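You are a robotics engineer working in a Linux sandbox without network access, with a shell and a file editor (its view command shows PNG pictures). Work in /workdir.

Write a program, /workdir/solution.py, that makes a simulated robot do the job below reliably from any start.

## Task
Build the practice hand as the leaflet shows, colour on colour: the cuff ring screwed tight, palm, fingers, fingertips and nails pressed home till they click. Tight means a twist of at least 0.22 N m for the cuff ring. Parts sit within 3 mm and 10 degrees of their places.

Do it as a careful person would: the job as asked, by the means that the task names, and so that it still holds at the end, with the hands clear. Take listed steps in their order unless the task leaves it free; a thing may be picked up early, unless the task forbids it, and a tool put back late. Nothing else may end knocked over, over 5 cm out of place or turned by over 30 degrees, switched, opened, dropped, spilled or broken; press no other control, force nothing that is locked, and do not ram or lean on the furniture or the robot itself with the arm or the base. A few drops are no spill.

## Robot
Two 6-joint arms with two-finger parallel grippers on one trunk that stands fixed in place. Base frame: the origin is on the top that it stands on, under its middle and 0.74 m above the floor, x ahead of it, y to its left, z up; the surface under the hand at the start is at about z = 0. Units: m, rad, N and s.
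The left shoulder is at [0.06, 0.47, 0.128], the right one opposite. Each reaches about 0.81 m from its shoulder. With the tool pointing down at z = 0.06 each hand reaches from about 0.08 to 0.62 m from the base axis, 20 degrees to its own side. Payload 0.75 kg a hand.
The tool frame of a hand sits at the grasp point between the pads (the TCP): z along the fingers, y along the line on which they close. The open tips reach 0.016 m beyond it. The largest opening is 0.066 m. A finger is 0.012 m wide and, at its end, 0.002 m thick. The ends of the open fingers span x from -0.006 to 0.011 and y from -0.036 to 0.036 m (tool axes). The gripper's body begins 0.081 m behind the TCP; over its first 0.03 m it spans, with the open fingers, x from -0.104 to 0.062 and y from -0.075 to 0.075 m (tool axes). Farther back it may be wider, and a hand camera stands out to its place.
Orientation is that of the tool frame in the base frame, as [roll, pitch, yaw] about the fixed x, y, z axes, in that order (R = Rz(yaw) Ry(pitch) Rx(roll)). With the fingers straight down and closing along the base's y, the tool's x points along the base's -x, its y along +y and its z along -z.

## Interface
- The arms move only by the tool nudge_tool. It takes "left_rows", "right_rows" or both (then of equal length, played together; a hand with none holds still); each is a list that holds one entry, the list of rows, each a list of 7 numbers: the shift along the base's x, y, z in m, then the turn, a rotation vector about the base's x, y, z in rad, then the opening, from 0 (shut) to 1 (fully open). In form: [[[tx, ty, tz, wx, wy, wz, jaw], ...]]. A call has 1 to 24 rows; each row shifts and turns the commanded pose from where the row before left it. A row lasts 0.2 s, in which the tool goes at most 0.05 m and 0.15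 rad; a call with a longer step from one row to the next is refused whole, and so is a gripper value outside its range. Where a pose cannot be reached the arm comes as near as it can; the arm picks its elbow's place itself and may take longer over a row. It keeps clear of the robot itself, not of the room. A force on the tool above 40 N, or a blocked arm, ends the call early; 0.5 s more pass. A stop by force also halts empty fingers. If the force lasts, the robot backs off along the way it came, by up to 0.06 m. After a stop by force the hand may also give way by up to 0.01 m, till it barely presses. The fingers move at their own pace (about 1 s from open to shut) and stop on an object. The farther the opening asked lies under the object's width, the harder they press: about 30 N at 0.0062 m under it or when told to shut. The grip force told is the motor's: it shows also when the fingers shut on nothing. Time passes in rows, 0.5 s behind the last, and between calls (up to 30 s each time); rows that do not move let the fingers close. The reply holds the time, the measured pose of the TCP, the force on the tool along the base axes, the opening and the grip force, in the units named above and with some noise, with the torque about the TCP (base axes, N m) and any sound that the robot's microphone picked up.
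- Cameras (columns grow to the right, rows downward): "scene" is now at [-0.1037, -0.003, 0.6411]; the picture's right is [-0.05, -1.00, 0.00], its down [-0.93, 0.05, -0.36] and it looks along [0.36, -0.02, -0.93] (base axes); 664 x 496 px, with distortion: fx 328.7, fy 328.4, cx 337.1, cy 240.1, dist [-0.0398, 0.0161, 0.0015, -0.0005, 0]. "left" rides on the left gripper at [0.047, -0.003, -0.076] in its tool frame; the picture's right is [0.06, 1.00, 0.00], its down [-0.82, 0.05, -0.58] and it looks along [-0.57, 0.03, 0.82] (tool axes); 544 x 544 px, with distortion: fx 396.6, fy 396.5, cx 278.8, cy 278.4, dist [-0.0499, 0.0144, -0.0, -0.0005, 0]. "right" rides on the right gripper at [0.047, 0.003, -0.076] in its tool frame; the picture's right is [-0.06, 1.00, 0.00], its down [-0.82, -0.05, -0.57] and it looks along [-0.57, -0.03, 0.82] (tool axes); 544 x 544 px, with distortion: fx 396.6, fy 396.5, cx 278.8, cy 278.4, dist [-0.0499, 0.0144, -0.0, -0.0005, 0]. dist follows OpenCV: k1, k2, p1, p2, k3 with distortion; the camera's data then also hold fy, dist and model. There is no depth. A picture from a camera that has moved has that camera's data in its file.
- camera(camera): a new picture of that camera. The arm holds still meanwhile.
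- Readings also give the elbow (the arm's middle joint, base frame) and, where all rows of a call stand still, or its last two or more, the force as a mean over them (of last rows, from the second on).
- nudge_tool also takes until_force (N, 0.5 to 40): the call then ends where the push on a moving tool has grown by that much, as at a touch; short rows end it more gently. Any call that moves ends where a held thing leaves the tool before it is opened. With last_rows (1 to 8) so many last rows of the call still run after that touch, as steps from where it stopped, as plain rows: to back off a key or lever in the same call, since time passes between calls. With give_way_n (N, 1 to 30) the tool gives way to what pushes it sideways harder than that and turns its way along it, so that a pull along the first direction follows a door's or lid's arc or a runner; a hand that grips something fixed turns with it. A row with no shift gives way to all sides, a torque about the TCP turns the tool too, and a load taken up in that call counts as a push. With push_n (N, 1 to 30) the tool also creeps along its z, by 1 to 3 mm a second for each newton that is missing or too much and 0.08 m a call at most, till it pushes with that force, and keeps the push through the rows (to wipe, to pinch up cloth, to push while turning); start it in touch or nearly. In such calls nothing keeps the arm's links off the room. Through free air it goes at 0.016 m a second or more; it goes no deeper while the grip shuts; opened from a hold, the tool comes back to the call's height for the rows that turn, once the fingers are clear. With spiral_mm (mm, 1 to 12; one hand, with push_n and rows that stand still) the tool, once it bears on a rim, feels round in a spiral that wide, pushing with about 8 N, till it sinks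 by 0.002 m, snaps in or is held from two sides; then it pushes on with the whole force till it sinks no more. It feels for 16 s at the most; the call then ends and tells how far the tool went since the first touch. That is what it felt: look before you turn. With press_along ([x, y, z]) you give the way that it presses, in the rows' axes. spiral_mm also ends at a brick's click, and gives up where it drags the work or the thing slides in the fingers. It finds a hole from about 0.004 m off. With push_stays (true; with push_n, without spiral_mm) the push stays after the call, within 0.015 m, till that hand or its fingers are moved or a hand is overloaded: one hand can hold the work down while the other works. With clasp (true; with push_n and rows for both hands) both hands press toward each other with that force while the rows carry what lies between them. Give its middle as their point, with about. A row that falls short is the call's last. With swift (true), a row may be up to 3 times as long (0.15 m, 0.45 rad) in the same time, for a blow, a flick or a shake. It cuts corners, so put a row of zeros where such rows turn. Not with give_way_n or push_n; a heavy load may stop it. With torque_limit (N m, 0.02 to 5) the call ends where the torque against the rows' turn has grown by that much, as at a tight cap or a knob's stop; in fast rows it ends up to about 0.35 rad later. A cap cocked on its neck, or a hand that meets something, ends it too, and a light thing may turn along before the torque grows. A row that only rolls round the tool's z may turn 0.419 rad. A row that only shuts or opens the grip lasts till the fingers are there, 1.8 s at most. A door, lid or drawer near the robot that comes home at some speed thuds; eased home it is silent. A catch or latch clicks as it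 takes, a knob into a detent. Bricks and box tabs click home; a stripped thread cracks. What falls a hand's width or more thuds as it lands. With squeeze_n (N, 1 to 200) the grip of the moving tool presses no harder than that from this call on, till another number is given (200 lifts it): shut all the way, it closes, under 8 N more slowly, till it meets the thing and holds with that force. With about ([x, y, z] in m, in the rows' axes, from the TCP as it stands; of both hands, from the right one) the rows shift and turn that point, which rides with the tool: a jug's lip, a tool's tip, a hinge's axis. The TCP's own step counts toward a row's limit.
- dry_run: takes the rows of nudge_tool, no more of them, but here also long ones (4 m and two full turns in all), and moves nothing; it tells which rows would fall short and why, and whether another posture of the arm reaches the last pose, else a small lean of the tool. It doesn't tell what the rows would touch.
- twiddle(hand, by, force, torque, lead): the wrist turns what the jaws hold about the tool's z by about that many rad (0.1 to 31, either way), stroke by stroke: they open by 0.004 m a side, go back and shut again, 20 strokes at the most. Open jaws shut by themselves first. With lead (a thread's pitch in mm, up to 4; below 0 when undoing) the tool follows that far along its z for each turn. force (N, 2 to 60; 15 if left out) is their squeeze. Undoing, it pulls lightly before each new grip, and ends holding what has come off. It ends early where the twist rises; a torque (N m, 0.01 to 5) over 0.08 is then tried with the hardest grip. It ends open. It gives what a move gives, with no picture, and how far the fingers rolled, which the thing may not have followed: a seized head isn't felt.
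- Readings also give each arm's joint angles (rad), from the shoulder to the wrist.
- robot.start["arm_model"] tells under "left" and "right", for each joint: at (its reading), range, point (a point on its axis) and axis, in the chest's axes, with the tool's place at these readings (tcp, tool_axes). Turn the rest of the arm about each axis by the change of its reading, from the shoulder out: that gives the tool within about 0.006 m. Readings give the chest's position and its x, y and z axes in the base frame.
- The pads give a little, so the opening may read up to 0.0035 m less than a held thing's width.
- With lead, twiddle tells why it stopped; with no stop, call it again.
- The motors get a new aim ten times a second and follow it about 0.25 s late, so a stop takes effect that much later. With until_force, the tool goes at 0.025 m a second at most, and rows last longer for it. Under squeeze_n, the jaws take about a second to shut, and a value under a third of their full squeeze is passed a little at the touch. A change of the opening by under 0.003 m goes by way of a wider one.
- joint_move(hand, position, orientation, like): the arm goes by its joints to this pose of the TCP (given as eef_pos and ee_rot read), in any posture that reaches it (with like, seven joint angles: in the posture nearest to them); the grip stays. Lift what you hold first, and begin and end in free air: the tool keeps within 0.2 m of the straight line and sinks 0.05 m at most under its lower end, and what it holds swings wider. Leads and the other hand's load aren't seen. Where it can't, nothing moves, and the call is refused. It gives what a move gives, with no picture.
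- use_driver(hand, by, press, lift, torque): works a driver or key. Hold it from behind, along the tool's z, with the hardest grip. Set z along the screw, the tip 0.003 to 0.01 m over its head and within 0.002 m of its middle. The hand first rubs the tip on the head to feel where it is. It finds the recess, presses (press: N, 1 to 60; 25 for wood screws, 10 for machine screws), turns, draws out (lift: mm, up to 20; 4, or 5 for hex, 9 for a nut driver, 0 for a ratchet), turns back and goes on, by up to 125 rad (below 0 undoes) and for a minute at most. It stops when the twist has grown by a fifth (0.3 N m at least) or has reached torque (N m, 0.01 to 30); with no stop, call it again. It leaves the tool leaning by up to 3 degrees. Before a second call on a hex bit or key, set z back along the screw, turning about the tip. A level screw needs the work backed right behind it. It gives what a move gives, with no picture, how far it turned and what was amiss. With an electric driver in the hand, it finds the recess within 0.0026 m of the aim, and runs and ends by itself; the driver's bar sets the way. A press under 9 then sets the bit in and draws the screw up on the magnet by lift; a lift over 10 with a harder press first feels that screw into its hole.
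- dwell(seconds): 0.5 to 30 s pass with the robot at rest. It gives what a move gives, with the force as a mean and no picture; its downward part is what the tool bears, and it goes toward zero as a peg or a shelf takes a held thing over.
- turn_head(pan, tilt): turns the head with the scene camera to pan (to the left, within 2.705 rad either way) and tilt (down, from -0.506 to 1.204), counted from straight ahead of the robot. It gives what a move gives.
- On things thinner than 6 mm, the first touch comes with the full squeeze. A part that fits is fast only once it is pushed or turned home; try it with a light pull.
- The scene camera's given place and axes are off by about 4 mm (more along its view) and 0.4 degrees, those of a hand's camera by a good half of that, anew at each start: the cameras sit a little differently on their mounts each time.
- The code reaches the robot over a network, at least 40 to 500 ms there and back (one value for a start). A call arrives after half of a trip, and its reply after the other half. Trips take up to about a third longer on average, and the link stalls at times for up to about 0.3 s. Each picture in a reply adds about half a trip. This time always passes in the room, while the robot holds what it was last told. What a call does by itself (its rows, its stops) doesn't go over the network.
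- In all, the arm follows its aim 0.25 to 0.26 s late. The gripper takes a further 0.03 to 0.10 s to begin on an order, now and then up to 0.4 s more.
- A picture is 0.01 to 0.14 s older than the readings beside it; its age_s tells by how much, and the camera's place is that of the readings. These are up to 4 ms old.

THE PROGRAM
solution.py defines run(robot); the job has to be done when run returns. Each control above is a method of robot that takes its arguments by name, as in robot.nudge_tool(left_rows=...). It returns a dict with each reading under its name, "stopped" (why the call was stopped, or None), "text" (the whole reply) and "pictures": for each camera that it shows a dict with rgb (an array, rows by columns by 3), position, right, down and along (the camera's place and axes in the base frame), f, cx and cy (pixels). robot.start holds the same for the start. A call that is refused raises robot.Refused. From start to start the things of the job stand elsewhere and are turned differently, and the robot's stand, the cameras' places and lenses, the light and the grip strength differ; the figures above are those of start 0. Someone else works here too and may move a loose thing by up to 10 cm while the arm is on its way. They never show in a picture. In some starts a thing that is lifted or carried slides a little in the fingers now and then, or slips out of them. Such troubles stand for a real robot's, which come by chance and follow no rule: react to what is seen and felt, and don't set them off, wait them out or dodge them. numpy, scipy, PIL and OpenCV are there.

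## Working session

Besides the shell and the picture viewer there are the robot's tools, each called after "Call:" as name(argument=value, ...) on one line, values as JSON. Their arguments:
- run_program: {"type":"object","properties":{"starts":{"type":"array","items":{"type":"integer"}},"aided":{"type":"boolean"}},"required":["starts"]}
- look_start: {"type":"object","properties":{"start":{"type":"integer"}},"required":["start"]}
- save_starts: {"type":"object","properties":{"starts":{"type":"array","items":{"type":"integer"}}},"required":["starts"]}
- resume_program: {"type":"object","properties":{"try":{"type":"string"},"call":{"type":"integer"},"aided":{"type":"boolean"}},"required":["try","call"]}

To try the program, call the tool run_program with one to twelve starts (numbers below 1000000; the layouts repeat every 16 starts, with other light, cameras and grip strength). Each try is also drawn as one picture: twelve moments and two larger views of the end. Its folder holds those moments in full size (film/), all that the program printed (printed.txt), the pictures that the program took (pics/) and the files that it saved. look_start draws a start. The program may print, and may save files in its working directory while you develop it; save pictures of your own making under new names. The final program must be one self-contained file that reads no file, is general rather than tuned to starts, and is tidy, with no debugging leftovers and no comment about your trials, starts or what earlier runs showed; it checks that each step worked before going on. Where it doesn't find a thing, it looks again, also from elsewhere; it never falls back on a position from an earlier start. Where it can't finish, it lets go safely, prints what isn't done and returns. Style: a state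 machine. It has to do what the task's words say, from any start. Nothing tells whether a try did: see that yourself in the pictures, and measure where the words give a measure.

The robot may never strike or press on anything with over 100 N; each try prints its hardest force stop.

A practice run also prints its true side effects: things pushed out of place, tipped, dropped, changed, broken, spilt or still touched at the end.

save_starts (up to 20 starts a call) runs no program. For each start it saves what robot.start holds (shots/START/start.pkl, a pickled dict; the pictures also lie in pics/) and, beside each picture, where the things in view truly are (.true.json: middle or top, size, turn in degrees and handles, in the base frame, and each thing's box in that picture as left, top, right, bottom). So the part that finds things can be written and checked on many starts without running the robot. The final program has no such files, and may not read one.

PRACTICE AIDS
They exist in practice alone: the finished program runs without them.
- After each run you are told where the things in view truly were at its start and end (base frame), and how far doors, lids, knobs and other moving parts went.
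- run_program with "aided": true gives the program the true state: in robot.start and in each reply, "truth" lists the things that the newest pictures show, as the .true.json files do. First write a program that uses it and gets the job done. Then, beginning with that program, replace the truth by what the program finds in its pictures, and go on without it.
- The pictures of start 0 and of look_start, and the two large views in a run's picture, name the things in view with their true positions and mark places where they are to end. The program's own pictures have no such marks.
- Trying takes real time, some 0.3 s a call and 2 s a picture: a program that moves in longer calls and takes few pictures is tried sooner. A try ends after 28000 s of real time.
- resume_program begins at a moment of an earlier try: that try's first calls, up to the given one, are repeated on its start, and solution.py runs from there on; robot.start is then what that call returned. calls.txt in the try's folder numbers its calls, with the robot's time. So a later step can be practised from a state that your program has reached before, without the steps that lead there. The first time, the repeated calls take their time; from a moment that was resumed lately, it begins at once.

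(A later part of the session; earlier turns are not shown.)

```bash
cd /workdir; cat src/h_find.py src/j_survey.py
```

```text
# ---------------------------------------------------------------- finding things

# The leaflet's dark prints: middle and half sizes (mm, from the middle of its lower edge), and darkness.
PRINTS = [(107, 46, 34, 34, 1.0), (-154, 217, 46, 21, 0.9), (-102, 50, 14, 30, 0.6), (-101, 19, 17, 8, 1.0),
          (-88, 287, 115, 10, 0.55), (50, 198, 38, 13, 0.5), (50, 231, 19, 11, 0.6), (-52, 193, 28, 9, 0.45),
          (-52, 226, 11, 14, 0.5), (152, 234, 14, 14, 0.5), (154, 195, 17, 8, 0.45)]


def find_leaflet(view):
    """The leaflet's pose, and how well its prints match there."""
    wide, high, lean = DIM["leaflet"]
    pitch = 8
    x, z = np.meshgrid(np.arange(-26, 27) * pitch, np.arange(pitch, high, pitch))
    dark = sum(d * ramp(1 - np.hypot((x - x0) / a, (z - z0) / b), pitch / b) for x0, z0, a, b, d in PRINTS)
    pattern = cv2.GaussianBlur(-dark.astype(np.float32), (0, 0), 0.8)
    K = np.array([[view.f[0], 0, view.centre[0]], [0, view.f[1], view.centre[1]], [0, 0, 1]])
    grey = view.rgb.mean(-1) + 20
    grey = grey / cv2.morphologyEx(grey, cv2.MORPH_CLOSE, np.ones((41, 41), np.uint8))
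    grey = cv2.undistort(cv2.GaussianBlur(grey - 1, (0, 0), 2), K, view.dist)

    def match(facing, distance):
        T = pose(-distance * level(facing), rot_z(facing + np.pi / 2) @ rot_x(-lean * DEG))
        strip = (inv(view.T) @ T)[:3][:, (0, 2, 3)] @ np.array([[pitch, 0, -100 * pitch], [0, pitch, pitch], [0, 0, 1000]])
        seen = cv2.warpPerspective(grey, K @ strip, (201, len(z)), flags=cv2.INTER_LINEAR | cv2.WARP_INVERSE_MAP)
        scores = cv2.matchTemplate(seen, pattern, cv2.TM_CCOEFF_NORMED)[0]
        return float(scores.max()), facing, distance, T @ pose([(scores.argmax() - 74) * pitch * MM, 0, 0])

    best = max((match(a, d) for a in np.arange(0, 360, 4) * DEG for d in np.arange(0.0, 0.7, 0.012)), key=lambda m: m[0])
    best = max((match(best[1] + a, best[2] + d) for a in np.arange(-4, 5) * DEG for d in np.arange(-6, 7) * 0.003),
               key=lambda m: m[0])
    return best[3], best[0]


CELL = 0.002
GROUND = np.stack(np.meshgrid(np.arange(-0.12, 0.62, CELL), np.arange(-0.62, 0.62, CELL), indexing="ij"), -1)


def from_above(view, image, z):
    points = np.concatenate([GROUND, np.full(GROUND.shape[:2] + (1,), z)], -1)
    uv = view.project(points.reshape(-1, 3)).reshape(GROUND.shape).astype(np.float32)
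    return cv2.remap(image.astype(np.float32), uv, None, cv2.INTER_LINEAR)


def find_slabs(view, world):
    """The poses of the base and of the two boards: dark shapes on the pale table, clear of the robot's feet."""
    dark = 2 * from_above(view, view.mask(DARK), 0.011) - 1
    for T, _, radius in furniture(world)[2:]:
        dark[norm(GROUND - T[:2, 3]) < 0.88 * radius] = -0.2
    patch = np.stack(np.meshgrid(*[np.arange(-78, 79) * CELL] * 2, indexing="ij"), -1)
    found = []
    for half, radius in [(np.array(DIM["board"][:2]) * MM / 2, 0)] * 2 + [(np.zeros(2), DIM["base"][0] * MM)]:
        def gap_to(points, turn):
            return outside(*np.moveaxis(np.abs(points @ rot_z(turn)[:2, :2]) - half, -1, 0)) - radius

        best = (-9,)
        for turn in np.arange(0, 180, 180 if radius else 4) * DEG:
            d = gap_to(patch, turn)
            inside, around = (d < 0) & (d > -0.03), (d > 0.002) & (d < 0.014)
            pattern = (inside / inside.sum() - around / around.sum()).astype(np.float32)
            scores = cv2.filter2D(dark, -1, pattern, borderType=cv2.BORDER_CONSTANT) / 2
            at = np.unravel_index(scores.argmax(), scores.shape)
            best = max(best, (scores[at], turn, at))
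        score, turn, at = best
        dark[gap_to(GROUND - GROUND[at], turn) < 0.002] = -1
        found.append((pose([*GROUND[at], 0], rot_z(turn)), score))
    return found


def tell_boards(view, poses):
    """The poses of the nail board and the finger board; the first is the one that has a side without pegs."""
    specks = cv2.morphologyEx(view.rgb.min(-1), cv2.MORPH_TOPHAT, np.ones((11, 11), np.uint8))
    specks = cv2.dilate(specks, np.ones((5, 5), np.uint8))
    pitch, row = DIM["finger board"]
    pegs = np.array([(k * pitch, row, 14) for k in range(-2, 3)]) * MM

    def dotted(T):
        u, v = np.clip(view.project(carry(T, pegs)), 0, view.size - 1).round().astype(int).T
        return np.median(specks[v, u])

    options = [(a @ pose(turn=rot_z(turn)), b) for a, b in (poses, poses[::-1]) for turn in (0, np.pi)]
    return min(options, key=lambda option: dotted(option[0]))


Blob = namedtuple("Blob", "pixels size length point")


def painted(view, things):
    """Where these things cover the picture."""
    return Drawing(view, things).ranks > 0 if things else np.zeros(view.size[::-1], bool)


def find_blobs(view, known):
    """Colourful patches on the table that no known thing explains: with their sizes in metres."""
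    _, strength, light = traits(view.rgb)
    thin = cv2.morphologyEx(light, cv2.MORPH_BLACKHAT, np.ones((9, 9), np.uint8)) > 0.25
    mask = (view.mask(SKIN) > 0.5) | (strength > np.where(thin, 0.16, 0.28)) & (light > 0.06)
    explained = cv2.dilate(painted(view, known).astype(np.uint8), np.ones((5, 5), np.uint8))
    mask = cv2.morphologyEx((mask & (explained == 0)).astype(np.uint8), cv2.MORPH_OPEN, np.ones((2, 2), np.uint8))
    count, labels, stats, middles = cv2.connectedComponentsWithStats(mask)
    blobs = []
    for k in np.nonzero(stats[1:, 4] >= 12)[0] + 1:
        point = view.on_plane(middles[k], 0.02)[0]
        grain = carry(inv(view.T), point)[2] / view.f[0]
        size = np.sqrt(stats[k, 4]) * grain
        if 0.008 < size < 0.12 and -0.1 < point[0] < 0.58 and abs(point[1]) < 0.52:
            blob = (labels == k).astype(np.uint8)
            around = cv2.dilate(blob, np.ones((13, 13), np.uint8)) > cv2.dilate(blob, np.ones((5, 5), np.uint8))
            if np.percentile(strength[around], 65) < 0.55 * np.median(strength[blob > 0]):
                pixels = np.argwhere(blob)[:, ::-1].astype(np.int32)
                blobs.append(Blob(pixels, size, 2 * cv2.minEnclosingCircle(pixels)[1] * grain, point))
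    return blobs


Guess = namedtuple("Guess", "score name T doubt")
SPINS = np.arange(8) * 45 * DEG
SMALLEST = dict(wrist=0.027, ring=0.009, palm=0.045, finger=0.012, tip=0.012, nail=0.008)    # of a part's blob


@lru_cache(None)
def rests_of(name):
    """The turns in which a part can rest, by kind of rest; those of one kind look nearly alike."""
    shape, kind = shape_of(name), kind_of(name)
    facets = ConvexHull(shape.points).equations

    def lying(side):
        way = level(side)
        reach = -(facets[:, :3] @ shape.middle + facets[:, 3]) / np.maximum(facets[:, :3] @ way, 1e-6)
        up = -facets[reach.argmin(), :3]
        across = np.cross(up, UP) / norm(np.cross(up, UP))
        return np.array([np.cross(across, up), across, up])

    headings = rot_z(np.arange(0, 360, 15) * DEG)
    if kind == "ring":
        return [[np.eye(3)]]
    if kind == "base":
        return [list(rot_z(SPINS))]
    if kind in ("palm", "nail"):
        flat = [[turn @ lying(side)] for side in (-np.pi / 2, np.pi / 2) for turn in headings]
        return flat + [[turn] for turn in headings if kind == "palm"]
    rolls = [lying(side) for side in SPINS]
    return [list(rot_z(SPINS))] + [[turn @ roll for roll in rolls] for turn in headings]


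def ground_under(world, point):
    """The height of the board, of the base's plate or of the table."""
    for name in ("nail board", "finger board", "base"):
        if name in world.things:
            block = world[name].shape.blocks[0]
            x, y = np.abs(carry(inv(world[name].place), point)[:2]) - block[3:5] + block[6]
            if outside(x, y) < block[6]:
                return 2 * block[5]
    return 0.0


def resting(world, view, shape, turn, pixel):
    """The pose in which a part so turned rests with its middle behind this pixel."""
    high = -((shape.points - shape.middle) @ turn[2]).min()
    ground = ground_under(world, view.on_plane(pixel, high + DIM["board"][2] * MM)[0])
    return pose(view.on_plane(pixel, high + ground)[0] - turn @ shape.middle, turn)


def overlap(view, bodies, body):
    """How well the body's colours cover the same in the picture, and stop at its outline."""
    drawing = Drawing(view, bodies)
    owner, stuff = drawing.body[drawing.ranks], drawing.stuff[drawing.ranks]
    own = owner == bodies.index(body)
    near = (cv2.dilate(own.astype(np.uint8), np.ones((25, 25), np.uint8)) > 0) & (own | (stuff != SKIN)) & (stuff != JAW)
    shares = []
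    for kinds in ((SKIN,), (RED, YELLOW, GREEN, BLUE, PURPLE), (GOLD,)):
        drawn = {kind: (own & (stuff == kind))[near] for kind in kinds}
        pairs = [(is_kind, view.mask(kind)[near]) for kind, is_kind in drawn.items() if is_kind.any()]
        if pairs:
            shares.append(sum(seen[is_kind].sum() for is_kind, seen in pairs)
                          / sum(np.maximum(is_kind, seen).sum() for is_kind, seen in pairs))
    return np.mean(shares) if shares else 0.0


def try_poses(view, around, name, poses, shape=None):
    """Fits a part to the picture from each of these poses; the best comes first."""
    guesses = []
    for T in poses:
        upright = tilt_of(T) < 0.2
        thing = Body(shape or shape_of(name), T)
        spread = [0.008, 0.008, 0.0015] + ([1 * DEG, 1 * DEG, 20 * DEG] if upright else [12 * DEG] * 3)
        fit(view, around + [thing], [view.carrier, thing], covariance([1e-6] * 6 + spread), (9, 6, 4, 3, 2, 2))
        score = thing.match * (thing.seen > 15)
        guesses.append(Guess(score + 0.3 * overlap(view, around + [thing], thing), name, thing.T, 0.0))
    return sorted(guesses, key=lambda guess: -guess.score)


def best_of(guesses):
    """The best guess, with how little it is ahead of the next one that says something else."""
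    best, *others = sorted(guesses, key=lambda guess: -guess.score)
    rivals = [g.score for g in others if g.name != best.name or norm(gap(g.T, best.T)[3:]) > 20 * DEG]
    return best._replace(doubt=max(rivals, default=0.0) - best.score)


def recognise(world, view, around, blob, names):
    """Which of the named parts the blob is and how it rests, or None."""
    pixel, rough = blob.pixels.mean(0), []
    area = np.zeros(view.size[::-1], np.uint8)
    area[tuple(blob.pixels.T[::-1])] = 1
    area = cv2.dilate(area, np.ones((7, 7), np.uint8)) > 0
    for name in names:
        shape, (colour, _, kind) = shape_of(name), name.rpartition(" ")
        length = (shape.high - shape.low).max()
        mark = PAINT[colour] if colour else GOLD if kind == "ring" else SKIN
        if blob.size < SMALLEST[kind] or blob.size > 1.7 * length or view.mask(mark)[area].sum() < 8:
            continue
        reach = int(25 + 0.5 * abs(length - blob.length) * np.sqrt(len(blob.pixels)) / blob.size)
        for turns in rests_of(name):
            thing = Body(shape, resting(world, view, shape, turns[0], pixel))
            shift, score = slide(view, around + [thing], [thing], min(reach, 100))
            rough.append((score, name, [resting(world, view, shape, turn, pixel + shift) for turn in turns]))
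    rough.sort(key=lambda entry: -entry[0])
    tried = [entry for k, entry in enumerate(rough) if k < 3 or k < 60 and len(entry[2]) > 1 and tilt_of(entry[2][0]) < 0.2]
    guesses = [guess for score, name, poses in tried if score > 0.5 * rough[0][0]
               for guess in try_poses(view, around, name, poses)]
    return best_of(guesses) if guesses else None


def respin(world, view, thing):
    """The thing's pose if the picture shows it turned about its own axis, else None."""
    middle = pose(thing.shape.middle * (1, 1, 0))
    poses = thing.place @ middle @ pose(turn=rot_z(SPINS)) @ inv(middle)
    guesses = try_poses(view, world.backdrop(view, [thing]), thing.name, poses, thing.shape)
    as_thought = [guess.score for guess in guesses if norm(gap(guess.T, thing.place)[3:]) < 20 * DEG]
    return guesses[0].T if guesses[0].score > max(as_thought + [GOOD_MATCH]) + 0.03 else None
# ---------------------------------------------------------------- surveying the table

SURE = 0.75             # the score from which a part counts as recognised
ROUGHLY = np.array([0.011, 0.011, 0.0002, 0.15 * DEG, 0.15 * DEG, 3 * DEG])
IN_SLOT = np.array([0.0003, 0.0003, 0.0002, 1.5 * DEG, 1 * DEG, 2 * DEG])


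def laid(T, z):
    """T stood upright at this height."""
    return pose([T[0, 3], T[1, 3], z], rot_z(heading(T[:3, 0])))


class Survey:
    """The scene camera shows where something stands; a hand's camera then tells what it is."""

    def __init__(self, world):
        self.world, self.glances = world, []

    def missing(self, but=()):
        return [name for name in PARTS if name not in self.world.things and kind_of(name) not in but]

    def glance(self, point, distance, shun=(), **options):
        """A close look, from another side than the last looks at that spot."""
        before = [bearing for spot, bearing in self.glances if norm(spot - point) < 0.025][-2:]
        view = look_at(self.world, point, distance, shun=[*before, *shun], **options)
        self.glances.append((point, heading(view.T[:3, 2])))
        return view

    def run(self, doubted=()):
        world = self.world
        for arm in sorted(world.arms, key=lambda arm: -abs(arm.T[1, 3])):
            park(world, arm)
        scene = world.head.picture()
        if world.table is None:
            self.lay_out(scene)
            slots = carry(world["nail board"].place, [slot_of(k)[:3, 3] for k in range(5)])
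            self.follow_up(lambda: [blob for blob in self.blobs(scene) if blob.size > 0.04
                                    or norm(slots - blob.point).min() > 0.03], ("nail",))
            self.align(scene)
        else:
            self.check(scene, doubted)
        self.find_nails()
        self.follow_up(lambda: self.blobs(scene))
        self.sweep()
        self.blobs(scene)

    def lay_out(self, scene):
        """Finds the boards, the leaflet and the base. Both arms then agree with the scene camera on the base."""
        world = self.world
        base = self.place_boards(scene, ROUGHLY)
        self.find_base(base)
        world.base_home = world["base"].place[:3, 3]
        world.head.T = shifted(world.head.T, world.base_home - base[:3, 3])
        self.place_boards(scene, STANDING)

    def place_boards(self, scene, spread):
        T, score = find_leaflet(scene)
        if score > 0.5:
            self.world.put("leaflet", T, spread)
        slabs = self.slabs(scene)
        for name in ("nail board", "finger board"):
            self.world.put(name, slabs[name], spread)
        self.blobs(scene)
        return slabs["base"]

    def slabs(self, scene):
        first, second, base = (T for T, _ in find_slabs(scene, self.world))
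        return dict(zip(("nail board", "finger board", "base"), (*tell_boards(scene, (first, second)), base)))

    def align(self, scene):
        """Corrects the scene camera by the things now known, and notes how far the table surely reaches."""
        world = self.world
        bodies = [Body(thing.shape, thing.place) for thing in world.things.values() if thing.name in PARTS + ["base"]]
        fit(scene, bodies, [world.head], covariance([0.005] * 3 + [0.5 * DEG] * 3), (5, 4, 3, 2, 2))
        self.place_boards(scene, STANDING / 2)
        corners = [point for thing in world.things.values() for point in carry(thing.place, thing.shape.points)
                   if point[2] < 0.015] + [arm.shoulder + (0.1, 0, 0) for arm in world.arms]
        world.table = cv2.convexHull(np.array(corners, np.float32)[:, :2].copy())

    def check(self, scene, doubted):
        """Looks again at whatever is not where it was."""
        world, slabs = self.world, self.slabs(scene)
        for name in ("nail board", "finger board"):
            if norm(slabs[name][:3, 3] - world[name].place[:3, 3]) > 0.015:
                world.put(name, slabs[name], ROUGHLY)
        self.blobs(scene)
        if world["base"] in doubted or norm(slabs["base"][:3, 3] - world["base"].place[:3, 3]) > 0.015:
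            if not self.confirm(world["base"]):
                self.find_base(slabs["base"])
        things = list(world.things.values())
        drawing, colourful = Drawing(scene, things), traits(scene.rgb)[1] > 0.16
        owner = np.where(np.isin(drawing.stuff, (WHITE, ANY)), -1, drawing.body)[drawing.ranks]
        for k, thing in enumerate(things):
            faded = (owner == k).sum() > 20 and colourful[owner == k].mean() < 0.4
            if thing.name in PARTS and thing in world.things.values() and (faded or thing in doubted):
                if not self.confirm(thing):
                    world.forget(thing)

    def confirm(self, thing):
        """Whether a close look shows the thing at about its place."""
        world = self.world
        for _ in range(2):
            view = self.glance(thing.middle, viewing_distance(thing), leave_out=world.riders(thing))
            world.belief.loosen(thing if thing.on is None else thing.chain()[-1], STANDING / 2)
            if world.look(view, [thing]) and thing.match > 0.6:
                return True
        return False

    def find_base(self, T):
        """Finds the base near this place and how it is turned: two looks have to agree on that."""
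        world, agreed = self.world, 0
        base = world.put("base", T, ROUGHLY * (1, 1, 1, 1, 1, 4))
        for arms in [[arm] for arm in world.arms] + [world.arms] * 4:
            try:
                view = self.glance(base.middle, 0.2, arms=arms, leave_out=world.riders(base))
            except Unreachable:
                continue
            if not world.look(view, [base]):
                agreed = 0
                continue
            turned = respin(world, view, base)
            if turned is not None:
                world.put("base", laid(turned, 0), STANDING)
                world.look(view, [base])
            agreed = agreed + 1 if turned is None else 1
            if agreed == 2:
                return
        raise Trouble("the base is not to be seen")

    def blobs(self, view):
        """The colourful patches that nothing known explains. Until they are known they are kept clear of."""
        world = self.world
        blobs = find_blobs(view, [thing for thing in world.things.values() if thing.name in PARTS + ["leaflet"]])
        known = Obstacles([post(0, 0, 0.01, 0, 0.01)] + [block for thing in world.things.values() if thing.name in PARTS
                                                        for block in blocks_of(thing.shape, thing.place)])
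        world.strangers = [post(*blob.point[:2], *((0.025, 0, 0.06) if blob.length < 0.075 else (0.07, 0, 0.115)))
                           for blob in blobs if self.missing() or known.room(blob.point[None, None], 0, 0.05)[0] > 0.03]
        return blobs

    def follow_up(self, blobs_now, but=()):
        """Examines the blobs, the nearest first and each at most twice, till no part is missing."""
        examined = []
        while self.missing(but):
            def effort(blob):
                tries = sum(norm(point - blob.point) < 0.015 for point in examined)
                return tries + min(norm(blob.point - arm.T[:3, 3]) + 0.3 * is_parked(arm) for arm in self.world.arms)

            blob = min(blobs_now(), key=effort, default=None)
            if blob is None or effort(blob) >= 2:
                return
            examined.append(blob.point)
            try:
                self.examine(blob)
            except Unreachable:
                continue

    def examine(self, seen):
        world = self.world
        view = self.glance(seen.point + UP * 0.25 * max(seen.length - 0.05, 0), np.clip(2.2 * seen.length, 0.15, 0.24))
        world.look(view)
        around = world.backdrop(view)
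        blobs = [blob for blob in find_blobs(view, [body for body in around if body.shape.stuff[0] != DARK])
                 if norm(blob.point - seen.point) < 0.04 + blob.size]
        for blob in sorted(blobs, key=lambda blob: norm(blob.point - seen.point) - blob.size)[:2]:
            guess = recognise(world, view, around, blob, self.missing())
            if guess and guess.score > SURE and self.note(view, guess):
                return

    def note(self, view, guess):
        world = self.world
        if tilt_of(guess.T) < 0.2:
            thing = world.put(guess.name, laid(guess.T, ground_under(world, guess.T[:3, 3])), STANDING)
        else:
            thing = world.put(guess.name, guess.T, LYING)
        if world.look(view, [thing]):
            return True
        world.forget(thing)
        return False

    def find_nails(self):
        """Looks which nail stands in each slot of the board."""
        world, board = self.world, self.world["nail board"]
        for k in [2, 1, 0, 3, 4] * 2:
            names = [name for name in self.missing() if kind_of(name) == "nail"]
            if not names or any(norm(nail.T[:3, 3] - slot_of(k)[:3, 3]) < 0.01 for nail in world.riders(board)):
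                continue
            point, along = carry(board.place @ slot_of(k), (0, 0, 0.015)), heading(board.place[:3, 0])
            view = self.glance(point, 0.15, shun=(along, along + np.pi))
            around, best = world.backdrop(view), (0.9 * SURE, None, None)
            for name in names:
                for T in slot_of(k) @ pose(turn=rot_z(np.array([0, np.pi]))):
                    nail = Body(shape_of(name, ("tab",)), board.place @ T)
                    shift, _ = slide(view, around + [nail], [nail], 60)
                    moved = shifted(nail.T, view.on_plane(view.project(point) + shift, point[2])[0] - point)
                    guess = try_poses(view, around, name, [moved], nail.shape)[0]
                    score = guess.score - (norm(guess.T[:3, 3] - nail.T[:3, 3]) / 0.04) ** 2
                    best = max(best, (score, name, T), key=lambda entry: entry[0])
            if best[1]:
                nail = world.put(best[1], best[2], IN_SLOT, board)
                world.belief.loosen(board, STANDING / 3)
                if not world.look(view, [nail]):
                    world.forget(nail)

    def sweep(self):
        """Searches with the hands' cameras where the scene camera does not see."""
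        world = self.world
        for y in (0.0, -0.16, -0.32, 0.16, 0.32):
            for x in (0.1, 0.24, 0.38):
                if not self.missing():
                    return
                try:
                    view = self.glance(np.array([x, y, 0.0]), 0.27)
                except Unreachable:
                    continue
                known = [body for body in world.backdrop(view) if body.shape.stuff[0] != DARK]
                blobs = [blob for blob in find_blobs(view, known) if norm(blob.point[:2] - (x, y)) < 0.14]
                self.follow_up(lambda: blobs)


def viewing_distance(thing):
    return np.clip(2.2 * (thing.shape.high - thing.shape.low).max(), 0.14, 0.22)
```

```bash
cd /workdir; cat dev.py solution.py dim.json
```

```text
"""loads the src pieces into one namespace, with development helpers"""
import glob,pickle,json,os,sys,time
def _load():
    g=globals()
    if not os.path.exists('/workdir/src/a_size.py'): g['DIM']=json.load(open('/workdir/dim.json'))
    for f in sorted(glob.glob('/workdir/src/[a-z]_*.py')): exec(compile(open(f).read(),f,'exec'),g)
_load()
np.set_printoptions(precision=2,suppress=True,linewidth=220)
from PIL import Image
U=np.array([1e3]*3+[57.3]*3)
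def overlay(view,bodies,r=None,centre=None,size=400,label='',flip=True):
    d=Drawing(view,bodies); e=d.edges(2.5)
    im=np.clip(view.rgb,0,255).astype(np.uint8)
    if centre is None: centre=view.size/2
    if r is None: r=view.size.max()/2
    s=size/(2*r); M=np.array([[s,0,size/2-s*centre[0]],[0,s,size/2-s*centre[1]]])
    if flip: M=np.array([[-s,0,size/2+s*centre[0]],[0,-s,size/2+s*centre[1]]])
    im=cv2.warpAffine(im,M,(size,size),flags=cv2.INTER_CUBIC)
    if e is not None and len(e['uv']):
        off,sc=find_edges(view,e,2)
        for uv,o,c in zip(e['uv']@M[:,:2].T+M[:,2],off,sc):
            cv2.circle(im,tuple(int(x) for x in np.round(uv*4)),3,(0,255,0) if c>.15 and abs(o)<1 else (255,0,255),-1,cv2.LINE_AA,2)
    cv2.putText(im,label,(2,12),0,0.42,(255,255,0),1,cv2.LINE_AA)
    return im
def grid(ims,out='/workdir/v/m.png',cols=5):
    ims=list(ims); cols=min(cols,len(ims)); ims+= [np.zeros_like(ims[0])]*(-len(ims)%cols)
    Image.fromarray(np.vstack([np.hstack(ims[i:i+cols]) for i in range(0,len(ims),cols)])).save(out)
def myname(n):
    for k in ('base','wrist','ring','palm'):
        if k in n: return k
    if 'board' in n or n=='leaflet': return n
    return n.split('-')[0].split()[0]+(' nail' if 'nail' in n else ' tip' if 'tip' in n else ' finger')
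def true_pose(t):
    s=shape_of(myname(t['name'])); R=rot_z(t['yaw']*DEG); m=s.middle.copy(); m[2]=0
    return pose(np.r_[t['centre'][:2],t['foot_top_z'][0]+(0.006 if 'nail tip' in t['name'] else 0)]-R@m,R)
def layout(start):
    T={}
    for f in glob.glob(f'/workdir/shots/{start%16}/pics/*.true.json'):
        d=json.load(open(f)); T.update({myname(x['name']):x for x in (d if isinstance(d,list) else d['things'])})
    return T
class Tap:
    """stands in for the robot: counts calls, keeps truth and prints unusual text"""
    def __init__(s,robot): s.r=robot; s.start=robot.start; s.Refused=robot.Refused; s.n=0; s.pics=0; s.truth={}; s.note(robot.start); s.clock=0
    def note(s,r): s.truth.update({myname(t['name']):t for t in r.get('truth',[])}); s.clock=r.get('clock',getattr(s,'clock',0))
    def __getattr__(s,k):
        def f(**kw):
            r=getattr(s.r,k)(**kw); s.n+=1; s.pics+=k=='camera'; s.note(r)
            extra=[l for l in r['text'].split('\n') if l and not l.startswith(('clock','left_','right_','chest','head pan','left joints allow','right joints allow','picture','The picture'))]
            if k not in('camera',) and extra: print('   [%d %s]'%(s.n,k),*dict.fromkeys(x.replace('; the commanded pose is now the measured one','; RESET') for x in extra))
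            return r
        return f
class Fixed:
    def __init__(s): s.T=np.eye(4)
def shot(s): return pickle.load(open(f'/workdir/shots/{s}/start.pkl','rb'))
def scene_view(pic): return View(pic,Fixed(),camera_pose(pic))
class Dummy:
    def __init__(s,start): s.start=start
def keep(view):
    """a view, frozen, small enough to store"""
    import copy
    v=copy.copy(view); v.masks={}; v.carrier=Fixed(); v.carrier.T=view.carrier.T.copy(); v.rgb=np.clip(view.rgb*200,0,65535).astype(np.uint16); return v
def thaw(v):
    v.rgb=v.rgb.astype(np.float32)/200 if v.rgb.dtype==np.uint16 else v.rgb; return v
def lying_pose(t,roll=0.):
    n=myname(t['name']); s=shape_of(n); R=rot_z(t['yaw']*DEG)@rot_x(t['tilt']*DEG)@rot_z(roll*(n!='palm'))
    return pose(np.array(t['centre'])-R@s.middle,R)
def quiet(): sys.stdout=open('log.txt','w',buffering=1)
Fixed.chain=lambda s:[s]
Fixed.place=property(lambda s:s.T)
def errors(w,truth):
    out=[]
    for n,t in w.things.items():
        if n in truth and n!='leaflet':
            x=truth[n]; e=(t.middle-x['centre'])*1e3; dy=wrap(heading(t.place[:3,0])-x['yaw']*DEG)/DEG*(n!='ring')
            if x['tilt']>30: dy=0
            out.append((n,e.round(1).tolist(),round(float(dy)),round(tilt_of(t.place)/DEG-x['tilt'])))
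    return out
def spy():
    """logs looks and keeps small overlays"""
    look=World.look
    def wrapped(w,view,subjects=()):
        t0=time.time(); arm=view.carrier; before=arm.T; rel=[inv(arm.T)@s.place for s in subjects]
        ok=look(w,view,subjects)
        if subjects:
            print('  look %d %s %s'%(w.robot.n,arm.side[0],'ok' if ok else 'FAIL'),*['|%s m%.2f n%d d%s'%(s.name,s.match,s.seen,np.round(gap(s.place,arm.T@x)*U,1).tolist()) for s,x in zip(subjects,rel)])
            s=subjects[-1]; d=norm(s.middle-view.T[:3,3]); r=float(np.clip(396*.75*norm(s.shape.high-s.shape.low)/d,110,280))
            m=[(b,b.mute,b.match,b.seen) for b in list(w.things.values())]
            for b in subjects: b.mute=False
            im=overlay(view,w.in_sight(view)+[arm.jaws],r=r,centre=view.project(s.middle)[0],size=380,label='%d %s %s'%(w.robot.n,s.name,'' if ok else 'FAIL'))
            Image.fromarray(im).save('o_%04d.jpg'%w.robot.n,quality=88)
        return ok
    World.look=wrapped
    g=globals(); rec=g['recognise']; rs=g['respin']
    def recognise(w,view,around,blob,names):
        t0=time.time(); x=rec(w,view,around,blob,names); print('  recognise',w.robot.n,blob.point,'%.3f'%blob.size,x and (x.name,round(x.score,2),round(x.doubt,2),round(tilt_of(x.T)/DEG)),'%.1fs'%(time.time()-t0)); return x
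    def respin(w,view,thing):
        x=rs(w,view,thing)
        if x is not None: print('  RESPIN',w.robot.n,thing.name,gap(x,thing.place)*U)
        return x
    g['recognise']=recognise; g['respin']=respin
def dump(w,name):
    r=w.robot; hold=[w,w.head]+w.arms
    for x in hold: x.robot=None
    pickle.dump((w,r.n,r.truth),open(name,'wb'))
    for x in hold: x.robot=r
def sheet(run,first=0,count=24,cols=6,size=300,pick=None):
    F=sorted(glob.glob(f'/workdir/runs/{run}*/o_*.jpg')); F=[f for f in F if (int(f[-8:-4]) in pick if pick else int(f[-8:-4])>=first)][:count]
    grid([np.array(Image.open(f).resize((size,size),Image.LANCZOS)) for f in F],cols=cols)
import sys; sys.path.insert(0,'/workdir')
from dev import *
import traceback
def run(robot):
    quiet(); spy(); t0=time.time()
    r=Tap(robot); w=World(r); msg=''
    try:
        for a in w.arms: w.find_jaws(a); a.sync()
        w.strangers=[(pose([.3,0,.06]),(.25,.36,.06),0)]
        S=Survey(w); S.run(); dump(w,'world.pkl'); msg='missing %s'%S.missing()
        E=errors(w,r.truth); [print(e) for e in E]; msg+=' bad %s'%[e for e in E if norm(e[1])>6 or abs(e[2])>8 or abs(e[3])>8]
        print('strangers',[s[0][:2,3] for s in w.strangers],'head',gap(w.head.T,camera_pose(robot.start['pictures']['scene']))*U)
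    except Exception as e: traceback.print_exc(file=sys.stdout); msg=repr(e)
    sys.stdout=sys.__stdout__; print(msg,r.n,'calls',round(time.time()-t0),'s')
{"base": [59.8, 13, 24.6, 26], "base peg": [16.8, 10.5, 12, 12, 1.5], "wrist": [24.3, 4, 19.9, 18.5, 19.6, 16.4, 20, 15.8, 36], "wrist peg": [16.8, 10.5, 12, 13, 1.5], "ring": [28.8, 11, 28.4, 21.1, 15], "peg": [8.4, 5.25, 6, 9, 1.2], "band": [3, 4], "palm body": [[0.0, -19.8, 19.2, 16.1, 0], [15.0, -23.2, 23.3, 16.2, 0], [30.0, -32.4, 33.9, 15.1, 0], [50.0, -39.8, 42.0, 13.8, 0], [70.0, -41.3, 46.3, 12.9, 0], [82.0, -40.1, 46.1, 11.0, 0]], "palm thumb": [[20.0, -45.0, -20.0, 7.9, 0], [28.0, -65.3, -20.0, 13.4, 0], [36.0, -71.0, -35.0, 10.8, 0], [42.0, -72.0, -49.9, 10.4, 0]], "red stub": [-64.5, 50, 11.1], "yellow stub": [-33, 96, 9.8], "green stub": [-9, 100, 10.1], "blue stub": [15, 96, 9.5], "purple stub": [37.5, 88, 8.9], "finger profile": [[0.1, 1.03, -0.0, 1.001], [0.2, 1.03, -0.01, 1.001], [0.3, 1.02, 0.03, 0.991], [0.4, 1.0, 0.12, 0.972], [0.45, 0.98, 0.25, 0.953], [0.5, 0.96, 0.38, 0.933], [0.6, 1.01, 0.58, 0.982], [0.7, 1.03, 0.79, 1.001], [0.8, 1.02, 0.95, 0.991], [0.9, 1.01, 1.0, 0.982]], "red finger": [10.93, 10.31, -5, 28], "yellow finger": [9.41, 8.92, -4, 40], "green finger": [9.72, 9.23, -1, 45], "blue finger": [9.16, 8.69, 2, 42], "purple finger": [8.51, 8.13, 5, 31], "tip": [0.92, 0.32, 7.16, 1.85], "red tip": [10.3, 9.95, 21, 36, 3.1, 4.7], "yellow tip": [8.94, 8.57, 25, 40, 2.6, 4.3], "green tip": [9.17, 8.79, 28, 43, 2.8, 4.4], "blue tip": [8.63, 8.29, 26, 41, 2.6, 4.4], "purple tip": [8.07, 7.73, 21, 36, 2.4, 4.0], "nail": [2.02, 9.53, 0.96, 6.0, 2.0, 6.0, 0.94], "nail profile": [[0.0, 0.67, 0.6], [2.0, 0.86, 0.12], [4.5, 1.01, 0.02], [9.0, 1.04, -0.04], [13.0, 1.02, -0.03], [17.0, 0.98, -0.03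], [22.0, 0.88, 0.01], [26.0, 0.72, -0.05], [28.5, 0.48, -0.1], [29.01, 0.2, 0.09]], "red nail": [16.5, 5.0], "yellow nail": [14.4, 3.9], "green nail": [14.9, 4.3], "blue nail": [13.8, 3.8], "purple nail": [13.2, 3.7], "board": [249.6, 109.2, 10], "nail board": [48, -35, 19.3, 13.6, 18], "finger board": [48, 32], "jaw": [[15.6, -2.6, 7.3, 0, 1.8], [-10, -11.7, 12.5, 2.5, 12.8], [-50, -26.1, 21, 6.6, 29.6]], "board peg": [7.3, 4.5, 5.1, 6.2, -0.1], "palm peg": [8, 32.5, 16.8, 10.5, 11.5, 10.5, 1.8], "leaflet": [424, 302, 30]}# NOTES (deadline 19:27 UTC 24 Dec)
```

View /workdir/v/m.png

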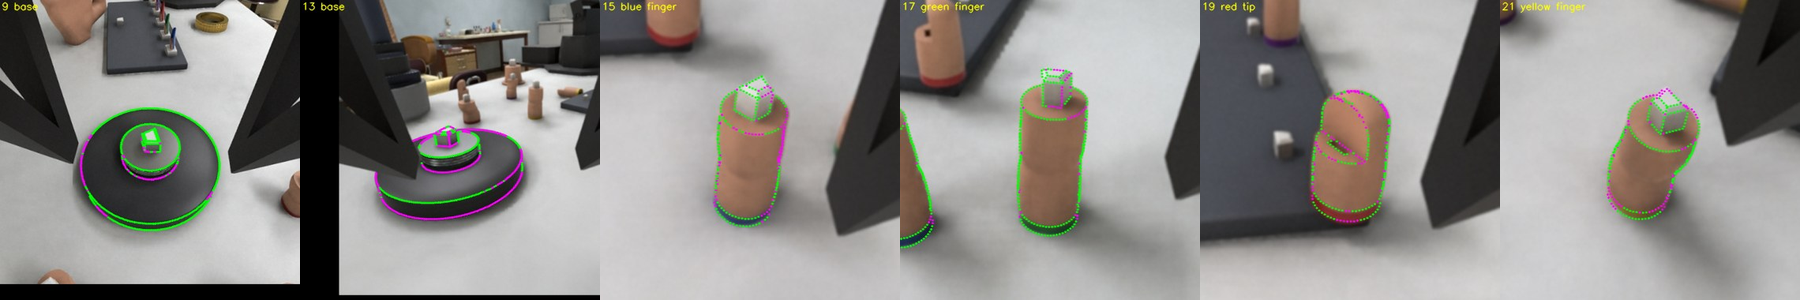

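View /workdir/start0/pics/000_scene.png

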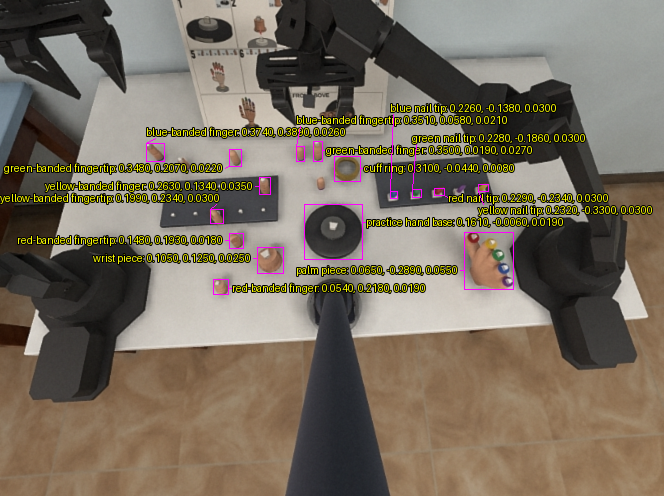

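```bash
cd /workdir; cat old/xp.py | cut -c1-260; ls runs; head -30 runs/028_start14/log.txt | cut -c1-220
```

```text
"""helpers for physical experiments"""
from dev import *
import dev
IMS=[]
def lean(az,tilt): return rot_z(az)@rot_y(-tilt)@DOWN
def grasp(point,az,tilt,depth=.008):
    R=lean(az,tilt); return pose(np.array(point)-R@[.0024,0,depth],R)
def fresh(robot,start):
    r=Tap(robot); w=World(r); T=layout(start); T.update(r.truth)
    for n,t in T.items():
        if n!='leaflet': w.put(n,true_pose(t),STANDING*[.15,.15,1,1,1,.2])
    for a in w.arms: w.find_jaws(a); a.sync()
    return w
def save(w,tag):
    r=w.robot; w.robot=None; v=getattr(w,'view',None); w.view=None
    for a in w.arms: a.robot=None
    pickle.dump((w,r.n,r.truth),open(f'cp_{tag}.pkl','wb')); w.robot=r; w.view=v
    for a in w.arms: a.robot=r
    print('CHECKPOINT',tag,'call',r.n,'pics',r.pics)
def load(robot,run,tag):
    w,n,tr=pickle.load(open(glob.glob(f'/workdir/runs/{run}*/cp_{tag}.pkl')[0],'rb')); w.robot=r=Tap(robot); r.n=n; r.truth=tr
    for t in w.things.values(): t.shape=shape_of(t.name,[x.name for x in w.things.values() if x.on is t]+['tab']*(t.kind=='nail' and not isinstance(t.on,Arm)))
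    for a in w.arms:
        a.robot=r
        if not hasattr(a,'aim'): a.sag=SAG.copy(); a.sync()
    return w
def look(w,a,subs,tag='',r=130):
    subs=[w[s] for s in subs]; before=a.T; rel=[inv(a.T)@s.place for s in subs]
    ok=w.look(a,subs)
    print(' look',w.robot.n,tag,ok,*['| %s m%.2f n%d d%s'%(s.name,s.match,s.seen,np.round(gap(a.T@inv(before)@before@inv(a.T)@s.place,a.T@x)*U,1)) for s,x in zip(subs,rel)])
    c=w.view.project(subs[0].middle)[0] if subs else None
    IMS.append(overlay(w.view,w.bodies,r=r if subs else None,centre=c,size=380,label=f'{w.robot.n} {tag}')); Image.fromarray(IMS[-1]).save('o_%03d.png'%w.robot.n)
    return ok
def travel(a,T,z=.2,jaw=None):
    up=a.T if a.T[2,3]>z-.01 else shifted(a.T,[0,0,z-a.T[2,3]]); top=T if T[2,3]>z else shifted(T,[0,0,z-T[2,3]])
    if up is not a.T: a.go(up)
    q=a.joints_at(top)
    if leeway(q)<0: print('UNREACH',q); return False
    a.follow([q],jaw=jaw); return a.go(T)
def settle(a,T,point,tol=.0006,n=4):
    for k in range(n+1):
        e=carry(T,point)-carry(a.T,point)
        if norm(e[:2])<tol and abs(e[2])<3*tol or k==n: break
        a.go(T)
    print(' settle',k,e*1e3,gap(T,a.T)[3:]/DEG)
def pick(w,a,name,G,jaw,z=.2,lift=.04):
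    t=w[name]; back=lambda d: shifted(t.place@G,[0,0,d])
    travel(a,back(.06),z,jaw); look(w,a,[name],'far')
    a.go(back(.028)); look(w,a,[name],'near')
    a.go(back(.012)); a.go(back(.004)); settle(a,back(0),[0,0,.008],.001,2)
    a.grip(0); print(' gripped',a.width,a.reply[a.side+'_gripper_force'],'in hand',gap(inv(a.T)@t.place,inv(G))*U)
    w.move_to(t,a,[.0005,.001,.0005,2*DEG,1.5*DEG,2*DEG]); a.held=t; t.shape=shape_of(name)
    a.go(shifted(a.T,[0,0,lift])); look(w,a,[name],'held'); print('   in hand',gap(t.T,inv(G))*U,w.belief.spread(t)*U)
def seat(w,name):
    p,T=seat_of(name); return w[p].place@T
def off(w,name): return gap(inv(seat(w,name))@w[name].place,np.eye(4))*U
def hover(w,a,name,h):
    return shifted(seat(w,name),[0,0,h])@inv(w[name].T)
def rep(w,a,name,tag): print(' ',w.robot.n,tag,'off',off(w,name),'F',a.force,'T',a.reply[a.side+'_torque'],'w',a.width)
def push(a,point,F,**kw):
    """adds the command offset for this force at the point"""
    J=jacobian(a.shoulder,a.q,point); dq=J[:3].T@np.array(F,float)/STIFFNESS
    r=a.command([a.aim+dq],**kw); return r
def sheet(name="sheet.png"): grid([cv2.resize(i,(280,280),interpolation=cv2.INTER_AREA) for i in IMS[-24:]],name,6)
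def quiet():
    sys.stdout=open('log.txt','w',buffering=1)
def spiral(w,a,name,F=10,mm=4,n=2,**kw):
    a.send([np.r_[np.zeros(6),a.jaw]]*n,push_n=F,spiral_mm=mm,press_along=[0,0,-1],**kw); rep(w,a,name,'spiral t=%.1f'%w.robot.clock)
def tr(w,*names):
    for n in names: t=w.robot.truth.get(n); print('   TRUE',n,t and (t['centre'],t['yaw'],t['tilt'],t['foot_top_z']))
def roll(a,by,step=.14,**kw):
    n=int(np.ceil(abs(by)/step)); return a.send([np.r_[0,0,0,0,0,-by/n,a.jaw]]*n,**kw)
def goal(w,name):
    S=np.eye(4); n=name
    while n!='palm': n,T=seat_of(n); S=T@S
    return w['palm'].place@S
def grip_point(name):
    c,k=name.split()
    if k=='finger': d=DIM[name]; return [d[2]*MM,0,(d[3]-8)*MM]
    if k=='tip': return [0,0,(DIM[name][2]-5)*MM]
    return [0,(-DIM[name][1]+1.5)*MM,.0265]
def carry_over(w,a,name,az,tilt,jaw=.55):
    t=w[name]; G=grasp(grip_point(name),az*DEG,tilt*DEG); parent=seat_of(name)[0]
    w.belief.loosen(t,[.002,.002,0,0,0,.03])
    pick(w,a,name,G,jaw,.14,.035)
    z=hover(w,a,name,.045)[2,3]
    travel(a,hover(w,a,name,.045),z); look(w,a,[parent,name],'over',170); rep(w,a,name,'over')
    a.go(hover(w,a,name,.022)); look(w,a,[parent,name],'over',130); rep(w,a,name,'over')
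    h=.012 if t.kind!='nail' else .009
    a.go(hover(w,a,name,h+.004)); settle(a,hover(w,a,name,h),inv(t.T)[:3,:3].T@np.zeros(3)+t.T[:3,3],.0008,3); rep(w,a,name,'ready')
def finish(w,a,name,jaw=.55):
    t=w[name]; parent=seat_of(name)[0]
    w.belief.loosen(t,[.001]*3+[.05]*3); look(w,a,[parent,name],'sp',130); rep(w,a,name,'looked'); tr(w,name)
    a.grip(jaw); w.seat(w[name]); a.held=None
    a.go(shifted(a.T,-.04*a.T[:3,2])); a.sync(); look(w,a,[parent,name],'free',130); rep(w,a,name,'looked'); tr(w,name)
def park(a):
    s=np.sign(a.shoulder[1]); a.go(shifted(a.T,[0,0,max(0,.29-a.T[2,3])])); a.follow([a.joints_at(pose([.25,s*.38,.28],lean(-s*.6,.3)))])
def insert(w,a,name,h,F=12,mm=4,tries=3):
    t=w[name]; parent=seat_of(name)[0]; subs=[parent if name!='palm' else 'base',name]; r=130 if name!='palm' else 270
    for k in range(tries):
        a.go(hover(w,a,name,h+.011)); ok=look(w,a,subs,'over',r); rep(w,a,name,'over')
        if not ok: raise Exception('lost')
        a.go(hover(w,a,name,h+.006)); settle(a,hover(w,a,name,h+.0025),t.T[:3,3],.0008,3); rep(w,a,name,'ready')
        t0=w.robot.clock; spiral(w,a,name,F,mm); print('   took',w.robot.clock-t0)
        snap='heard' in a.reply['text']
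        w.belief.loosen(t,[.001]*3+[.04]*3); look(w,a,subs,'sp',r); rep(w,a,name,'looked'); tr(w,name)
        if not snap and off(w,name)[2]<h*1e3-2:
            for j in range(5):
                push(a,t.place[:3,3],[0,0,-5]); rep(w,a,name,'push'); snap='heard' in a.reply['text']
                if snap: break
            w.belief.loosen(t,[.001]*3+[.04]*3); look(w,a,subs,'pushed',r); rep(w,a,name,'looked')
        if snap: return True
        a.go(shifted(a.T,[0,0,.015])); a.sync(); w.belief.loosen(t,[.0002]*3+[.01]*3)
    raise Exception('failed')
def release(w,a,name,jaw=.55):
    parent=seat_of(name)[0]
    a.grip(jaw); w.seat(w[name]); a.held=None
    a.go(shifted(a.T,-.04*a.T[:3,2])); a.sync(); look(w,a,[name],'free',130); rep(w,a,name,'looked'); tr(w,name)
def fetch(w,a,name,az,tilt,jaw=.55):
    t=w[name]; G=grasp(grip_point(name),az*DEG,tilt*DEG); parent=seat_of(name)[0]
    w.belief.loosen(t,[.002,.002,0,0,0,.03])
    pick(w,a,name,G,jaw,.14,.035)
    z=hover(w,a,name,.045)[2,3]
    travel(a,hover(w,a,name,.045),z); look(w,a,[parent,name],'over',170); rep(w,a,name,'over')
def grip_point(name):
    c,k=name.split()
    if k=='finger': return [0,0,.018]
    if k=='tip': return [0,0,.017]
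    return [0,(-DIM[name][1]+1.5)*MM,.0265]
def insert(w,a,name,h,step=2.5,most=22,tries=3):
    t=w[name]; parent=seat_of(name)[0]; subs=[parent if name!='palm' else 'base',name]; r=130 if name!='palm' else 270
    for k in range(tries):
        a.go(hover(w,a,name,h+.011)); ok=look(w,a,subs,'over',r); rep(w,a,name,'over')
        G_,P_,J_=w.doubt(t,w[parent]); print('   doubt',np.sqrt(np.diag(J_@P_@J_.T))*1e3)
        if not ok: raise Exception('lost')
        a.go(hover(w,a,name,h+.006)); settle(a,hover(w,a,name,h+.002),t.T[:3,3],.0008,3); rep(w,a,name,'ready')
        a.go(hover(w,a,name,h-.004),pace=.1); rep(w,a,name,'enter')
        a.go(hover(w,a,name,-.001),pace=.1); rep(w,a,name,'down'); snap='heard' in a.reply['text']
        if not snap and off(w,name)[2]>h*1e3-2: w.touch(t,w[parent],off(w,name)[2]*MM-h,.0003); rep(w,a,name,'touched')
        w.belief.loosen(t,[.0002]*3+[.01]*3); look(w,a,subs,'in',r); rep(w,a,name,'looked'); tr(w,name)
        if not snap and off(w,name)[2]<h*1e3-3:
            for j in range(int(most/step)):
                push(a,t.place[:3,3],[0,0,-step]); rep(w,a,name,'push %g'%(step*j+step)); snap='heard' in a.reply['text']
                if snap or norm(off(w,name)[:2])>4: break
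            w.belief.loosen(t,[.001]*3+[.04]*3); look(w,a,subs,'pushed',r); rep(w,a,name,'looked'); tr(w,name)
        if snap:
            a.command([a.q+a.sag]); return True
        a.go(shifted(a.T,[0,0,.015])); w.belief.loosen(t,[.0002]*3+[.01]*3)
    raise Exception('failed')
002_start8
003_start8
004_start8
005_start8
006_start8
007_start8
008_start8
009_start0
009_start8
010_start8
011_start8
012_start8
013_start8
014_start8
015_start8
016_start8
017_start8
018_start8
019_start8
020_start8
021_start8
022_start1
023_start1
025_start2
026_start10
026_start3
026_start7
027_start0
028_start0
028_start1
028_start11
028_start12
028_start13
028_start14
028_start2
028_start7
  look 9 l ok |base m0.80 n398 d[2.2, -5.9, 1.3, -0.4, 0.1, 4.2]
  RESPIN 9 base [  0.03  -0.01  -0.01   0.07   0.09 -85.94]
  look 9 l ok |base m0.83 n398 d[-0.0, 0.0, 0.0, 0.1, 0.0, -0.3]
  look 13 r ok |base m0.55 n296 d[-39.4, -15.5, 4.0, 1.2, -0.1, 7.9]
  recognise 15 [0.32 0.09 0.02] 0.025 ('blue finger', np.float64(1.01), np.float64(-0.28), 2) 1.5s
  look 15 r ok |blue finger m0.78 n194 d[-0.2, -0.5, 2.1, 1.7, 0.6, 0.4]
  recognise 17 [0.37 0.09 0.02] 0.029 ('green finger', np.float64(1.08), np.float64(-0.06), 1) 2.2s
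  look 17 r ok |green finger m0.83 n213 d[0.0, 0.0, -0.1, 0.2, 0.2, -0.5]
  recognise 19 [0.32 0.17 0.02] 0.029 ('red tip', np.float64(1.0), np.float64(-0.14), 1) 4.7s
  look 19 r ok |red tip m0.82 n198 d[-0.7, -1.9, 11.1, 1.5, -0.2, -0.4]
  recognise 21 [0.2  0.11 0.02] 0.023 ('yellow finger', np.float64(0.88), np.float64(-0.23), 1) 4.1s
  look 21 r ok |yellow finger m0.68 n193 d[-0.0, 0.0, -0.6, 0.1, 0.1, -1.4]
  recognise 23 [0.14 0.05 0.02] 0.021 ('red finger', np.float64(0.95), np.float64(-0.34), 0) 2.5s
  look 23 r ok |red finger m0.74 n187 d[0.0, -0.0, 0.4, 0.1, 0.0, -0.1]
  recognise 25 [0.08 0.09 0.02] 0.021 ('blue tip', np.float64(0.95), np.float64(-0.07), 0) 4.1s
  look 25 r ok |blue tip m0.75 n224 d[-0.0, 0.0, -0.9, -0.1, 0.0, 0.0]
  recognise 27 [0.11 0.16 0.02] 0.021 ('purple finger', np.float64(1.03), np.float64(-0.29), 0) 4.4s
  look 27 r ok |purple finger m0.81 n170 d[0.1, 0.1, -0.5, 0.0, 0.0, -0.5]
  recognise 29 [0.19 0.2  0.02] 0.024 ('yellow tip', np.float64(0.85), np.float64(-0.03), 100) 2.4s
  look 29 r ok |yellow tip m0.60 n130 d[0.2, 0.6, -0.6, 1.2, 0.6, 0.9]
  recognise 34 [0.29 0.25 0.02] 0.022 ('purple tip', np.float64(1.05), np.float64(-0.05), 1) 2.2s
  look 34 l ok |purple tip m0.80 n191 d[-0.0, -0.1, -1.0, 0.2, 0.2, -0.2]
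  recognise 36 [0.34 0.42 0.02] 0.023 ('green tip', np.float64(1.11), np.float64(-0.21), 1) 1.5s
  look 36 l ok |green tip m0.84 n188 d[-0.2, -0.2, 0.1, 0.6, 0.2, -0.5]
  recognise 38 [0.02 0.23 0.02] 0.039 ('wrist', np.float64(1.11), np.float64(-0.11), 1) 1.0s
  look 38 l ok |wrist m0.83 n250 d[-0.0, -0.0, -0.2, -0.0, -0.4, -0.0]
  recognise 44 [ 0.08 -0.28  0.02] 0.035 ('ring', np.float64(0.88), np.float64(-0.65), 1) 0.3s
  look 44 r ok |ring m0.68 n311 d[0.3, 0.1, 7.0, 0.3, 0.2, 0.1]
  recognise 49 [ 0.32 -0.3   0.02] 0.087 ('palm', np.float64(1.06), np.float64(-0.85), 0) 2.0s
  look 49 r ok |palm m0.79 n302 d[0.0, -0.1, 0.2, 0.2, 0.0, -0.0]
```

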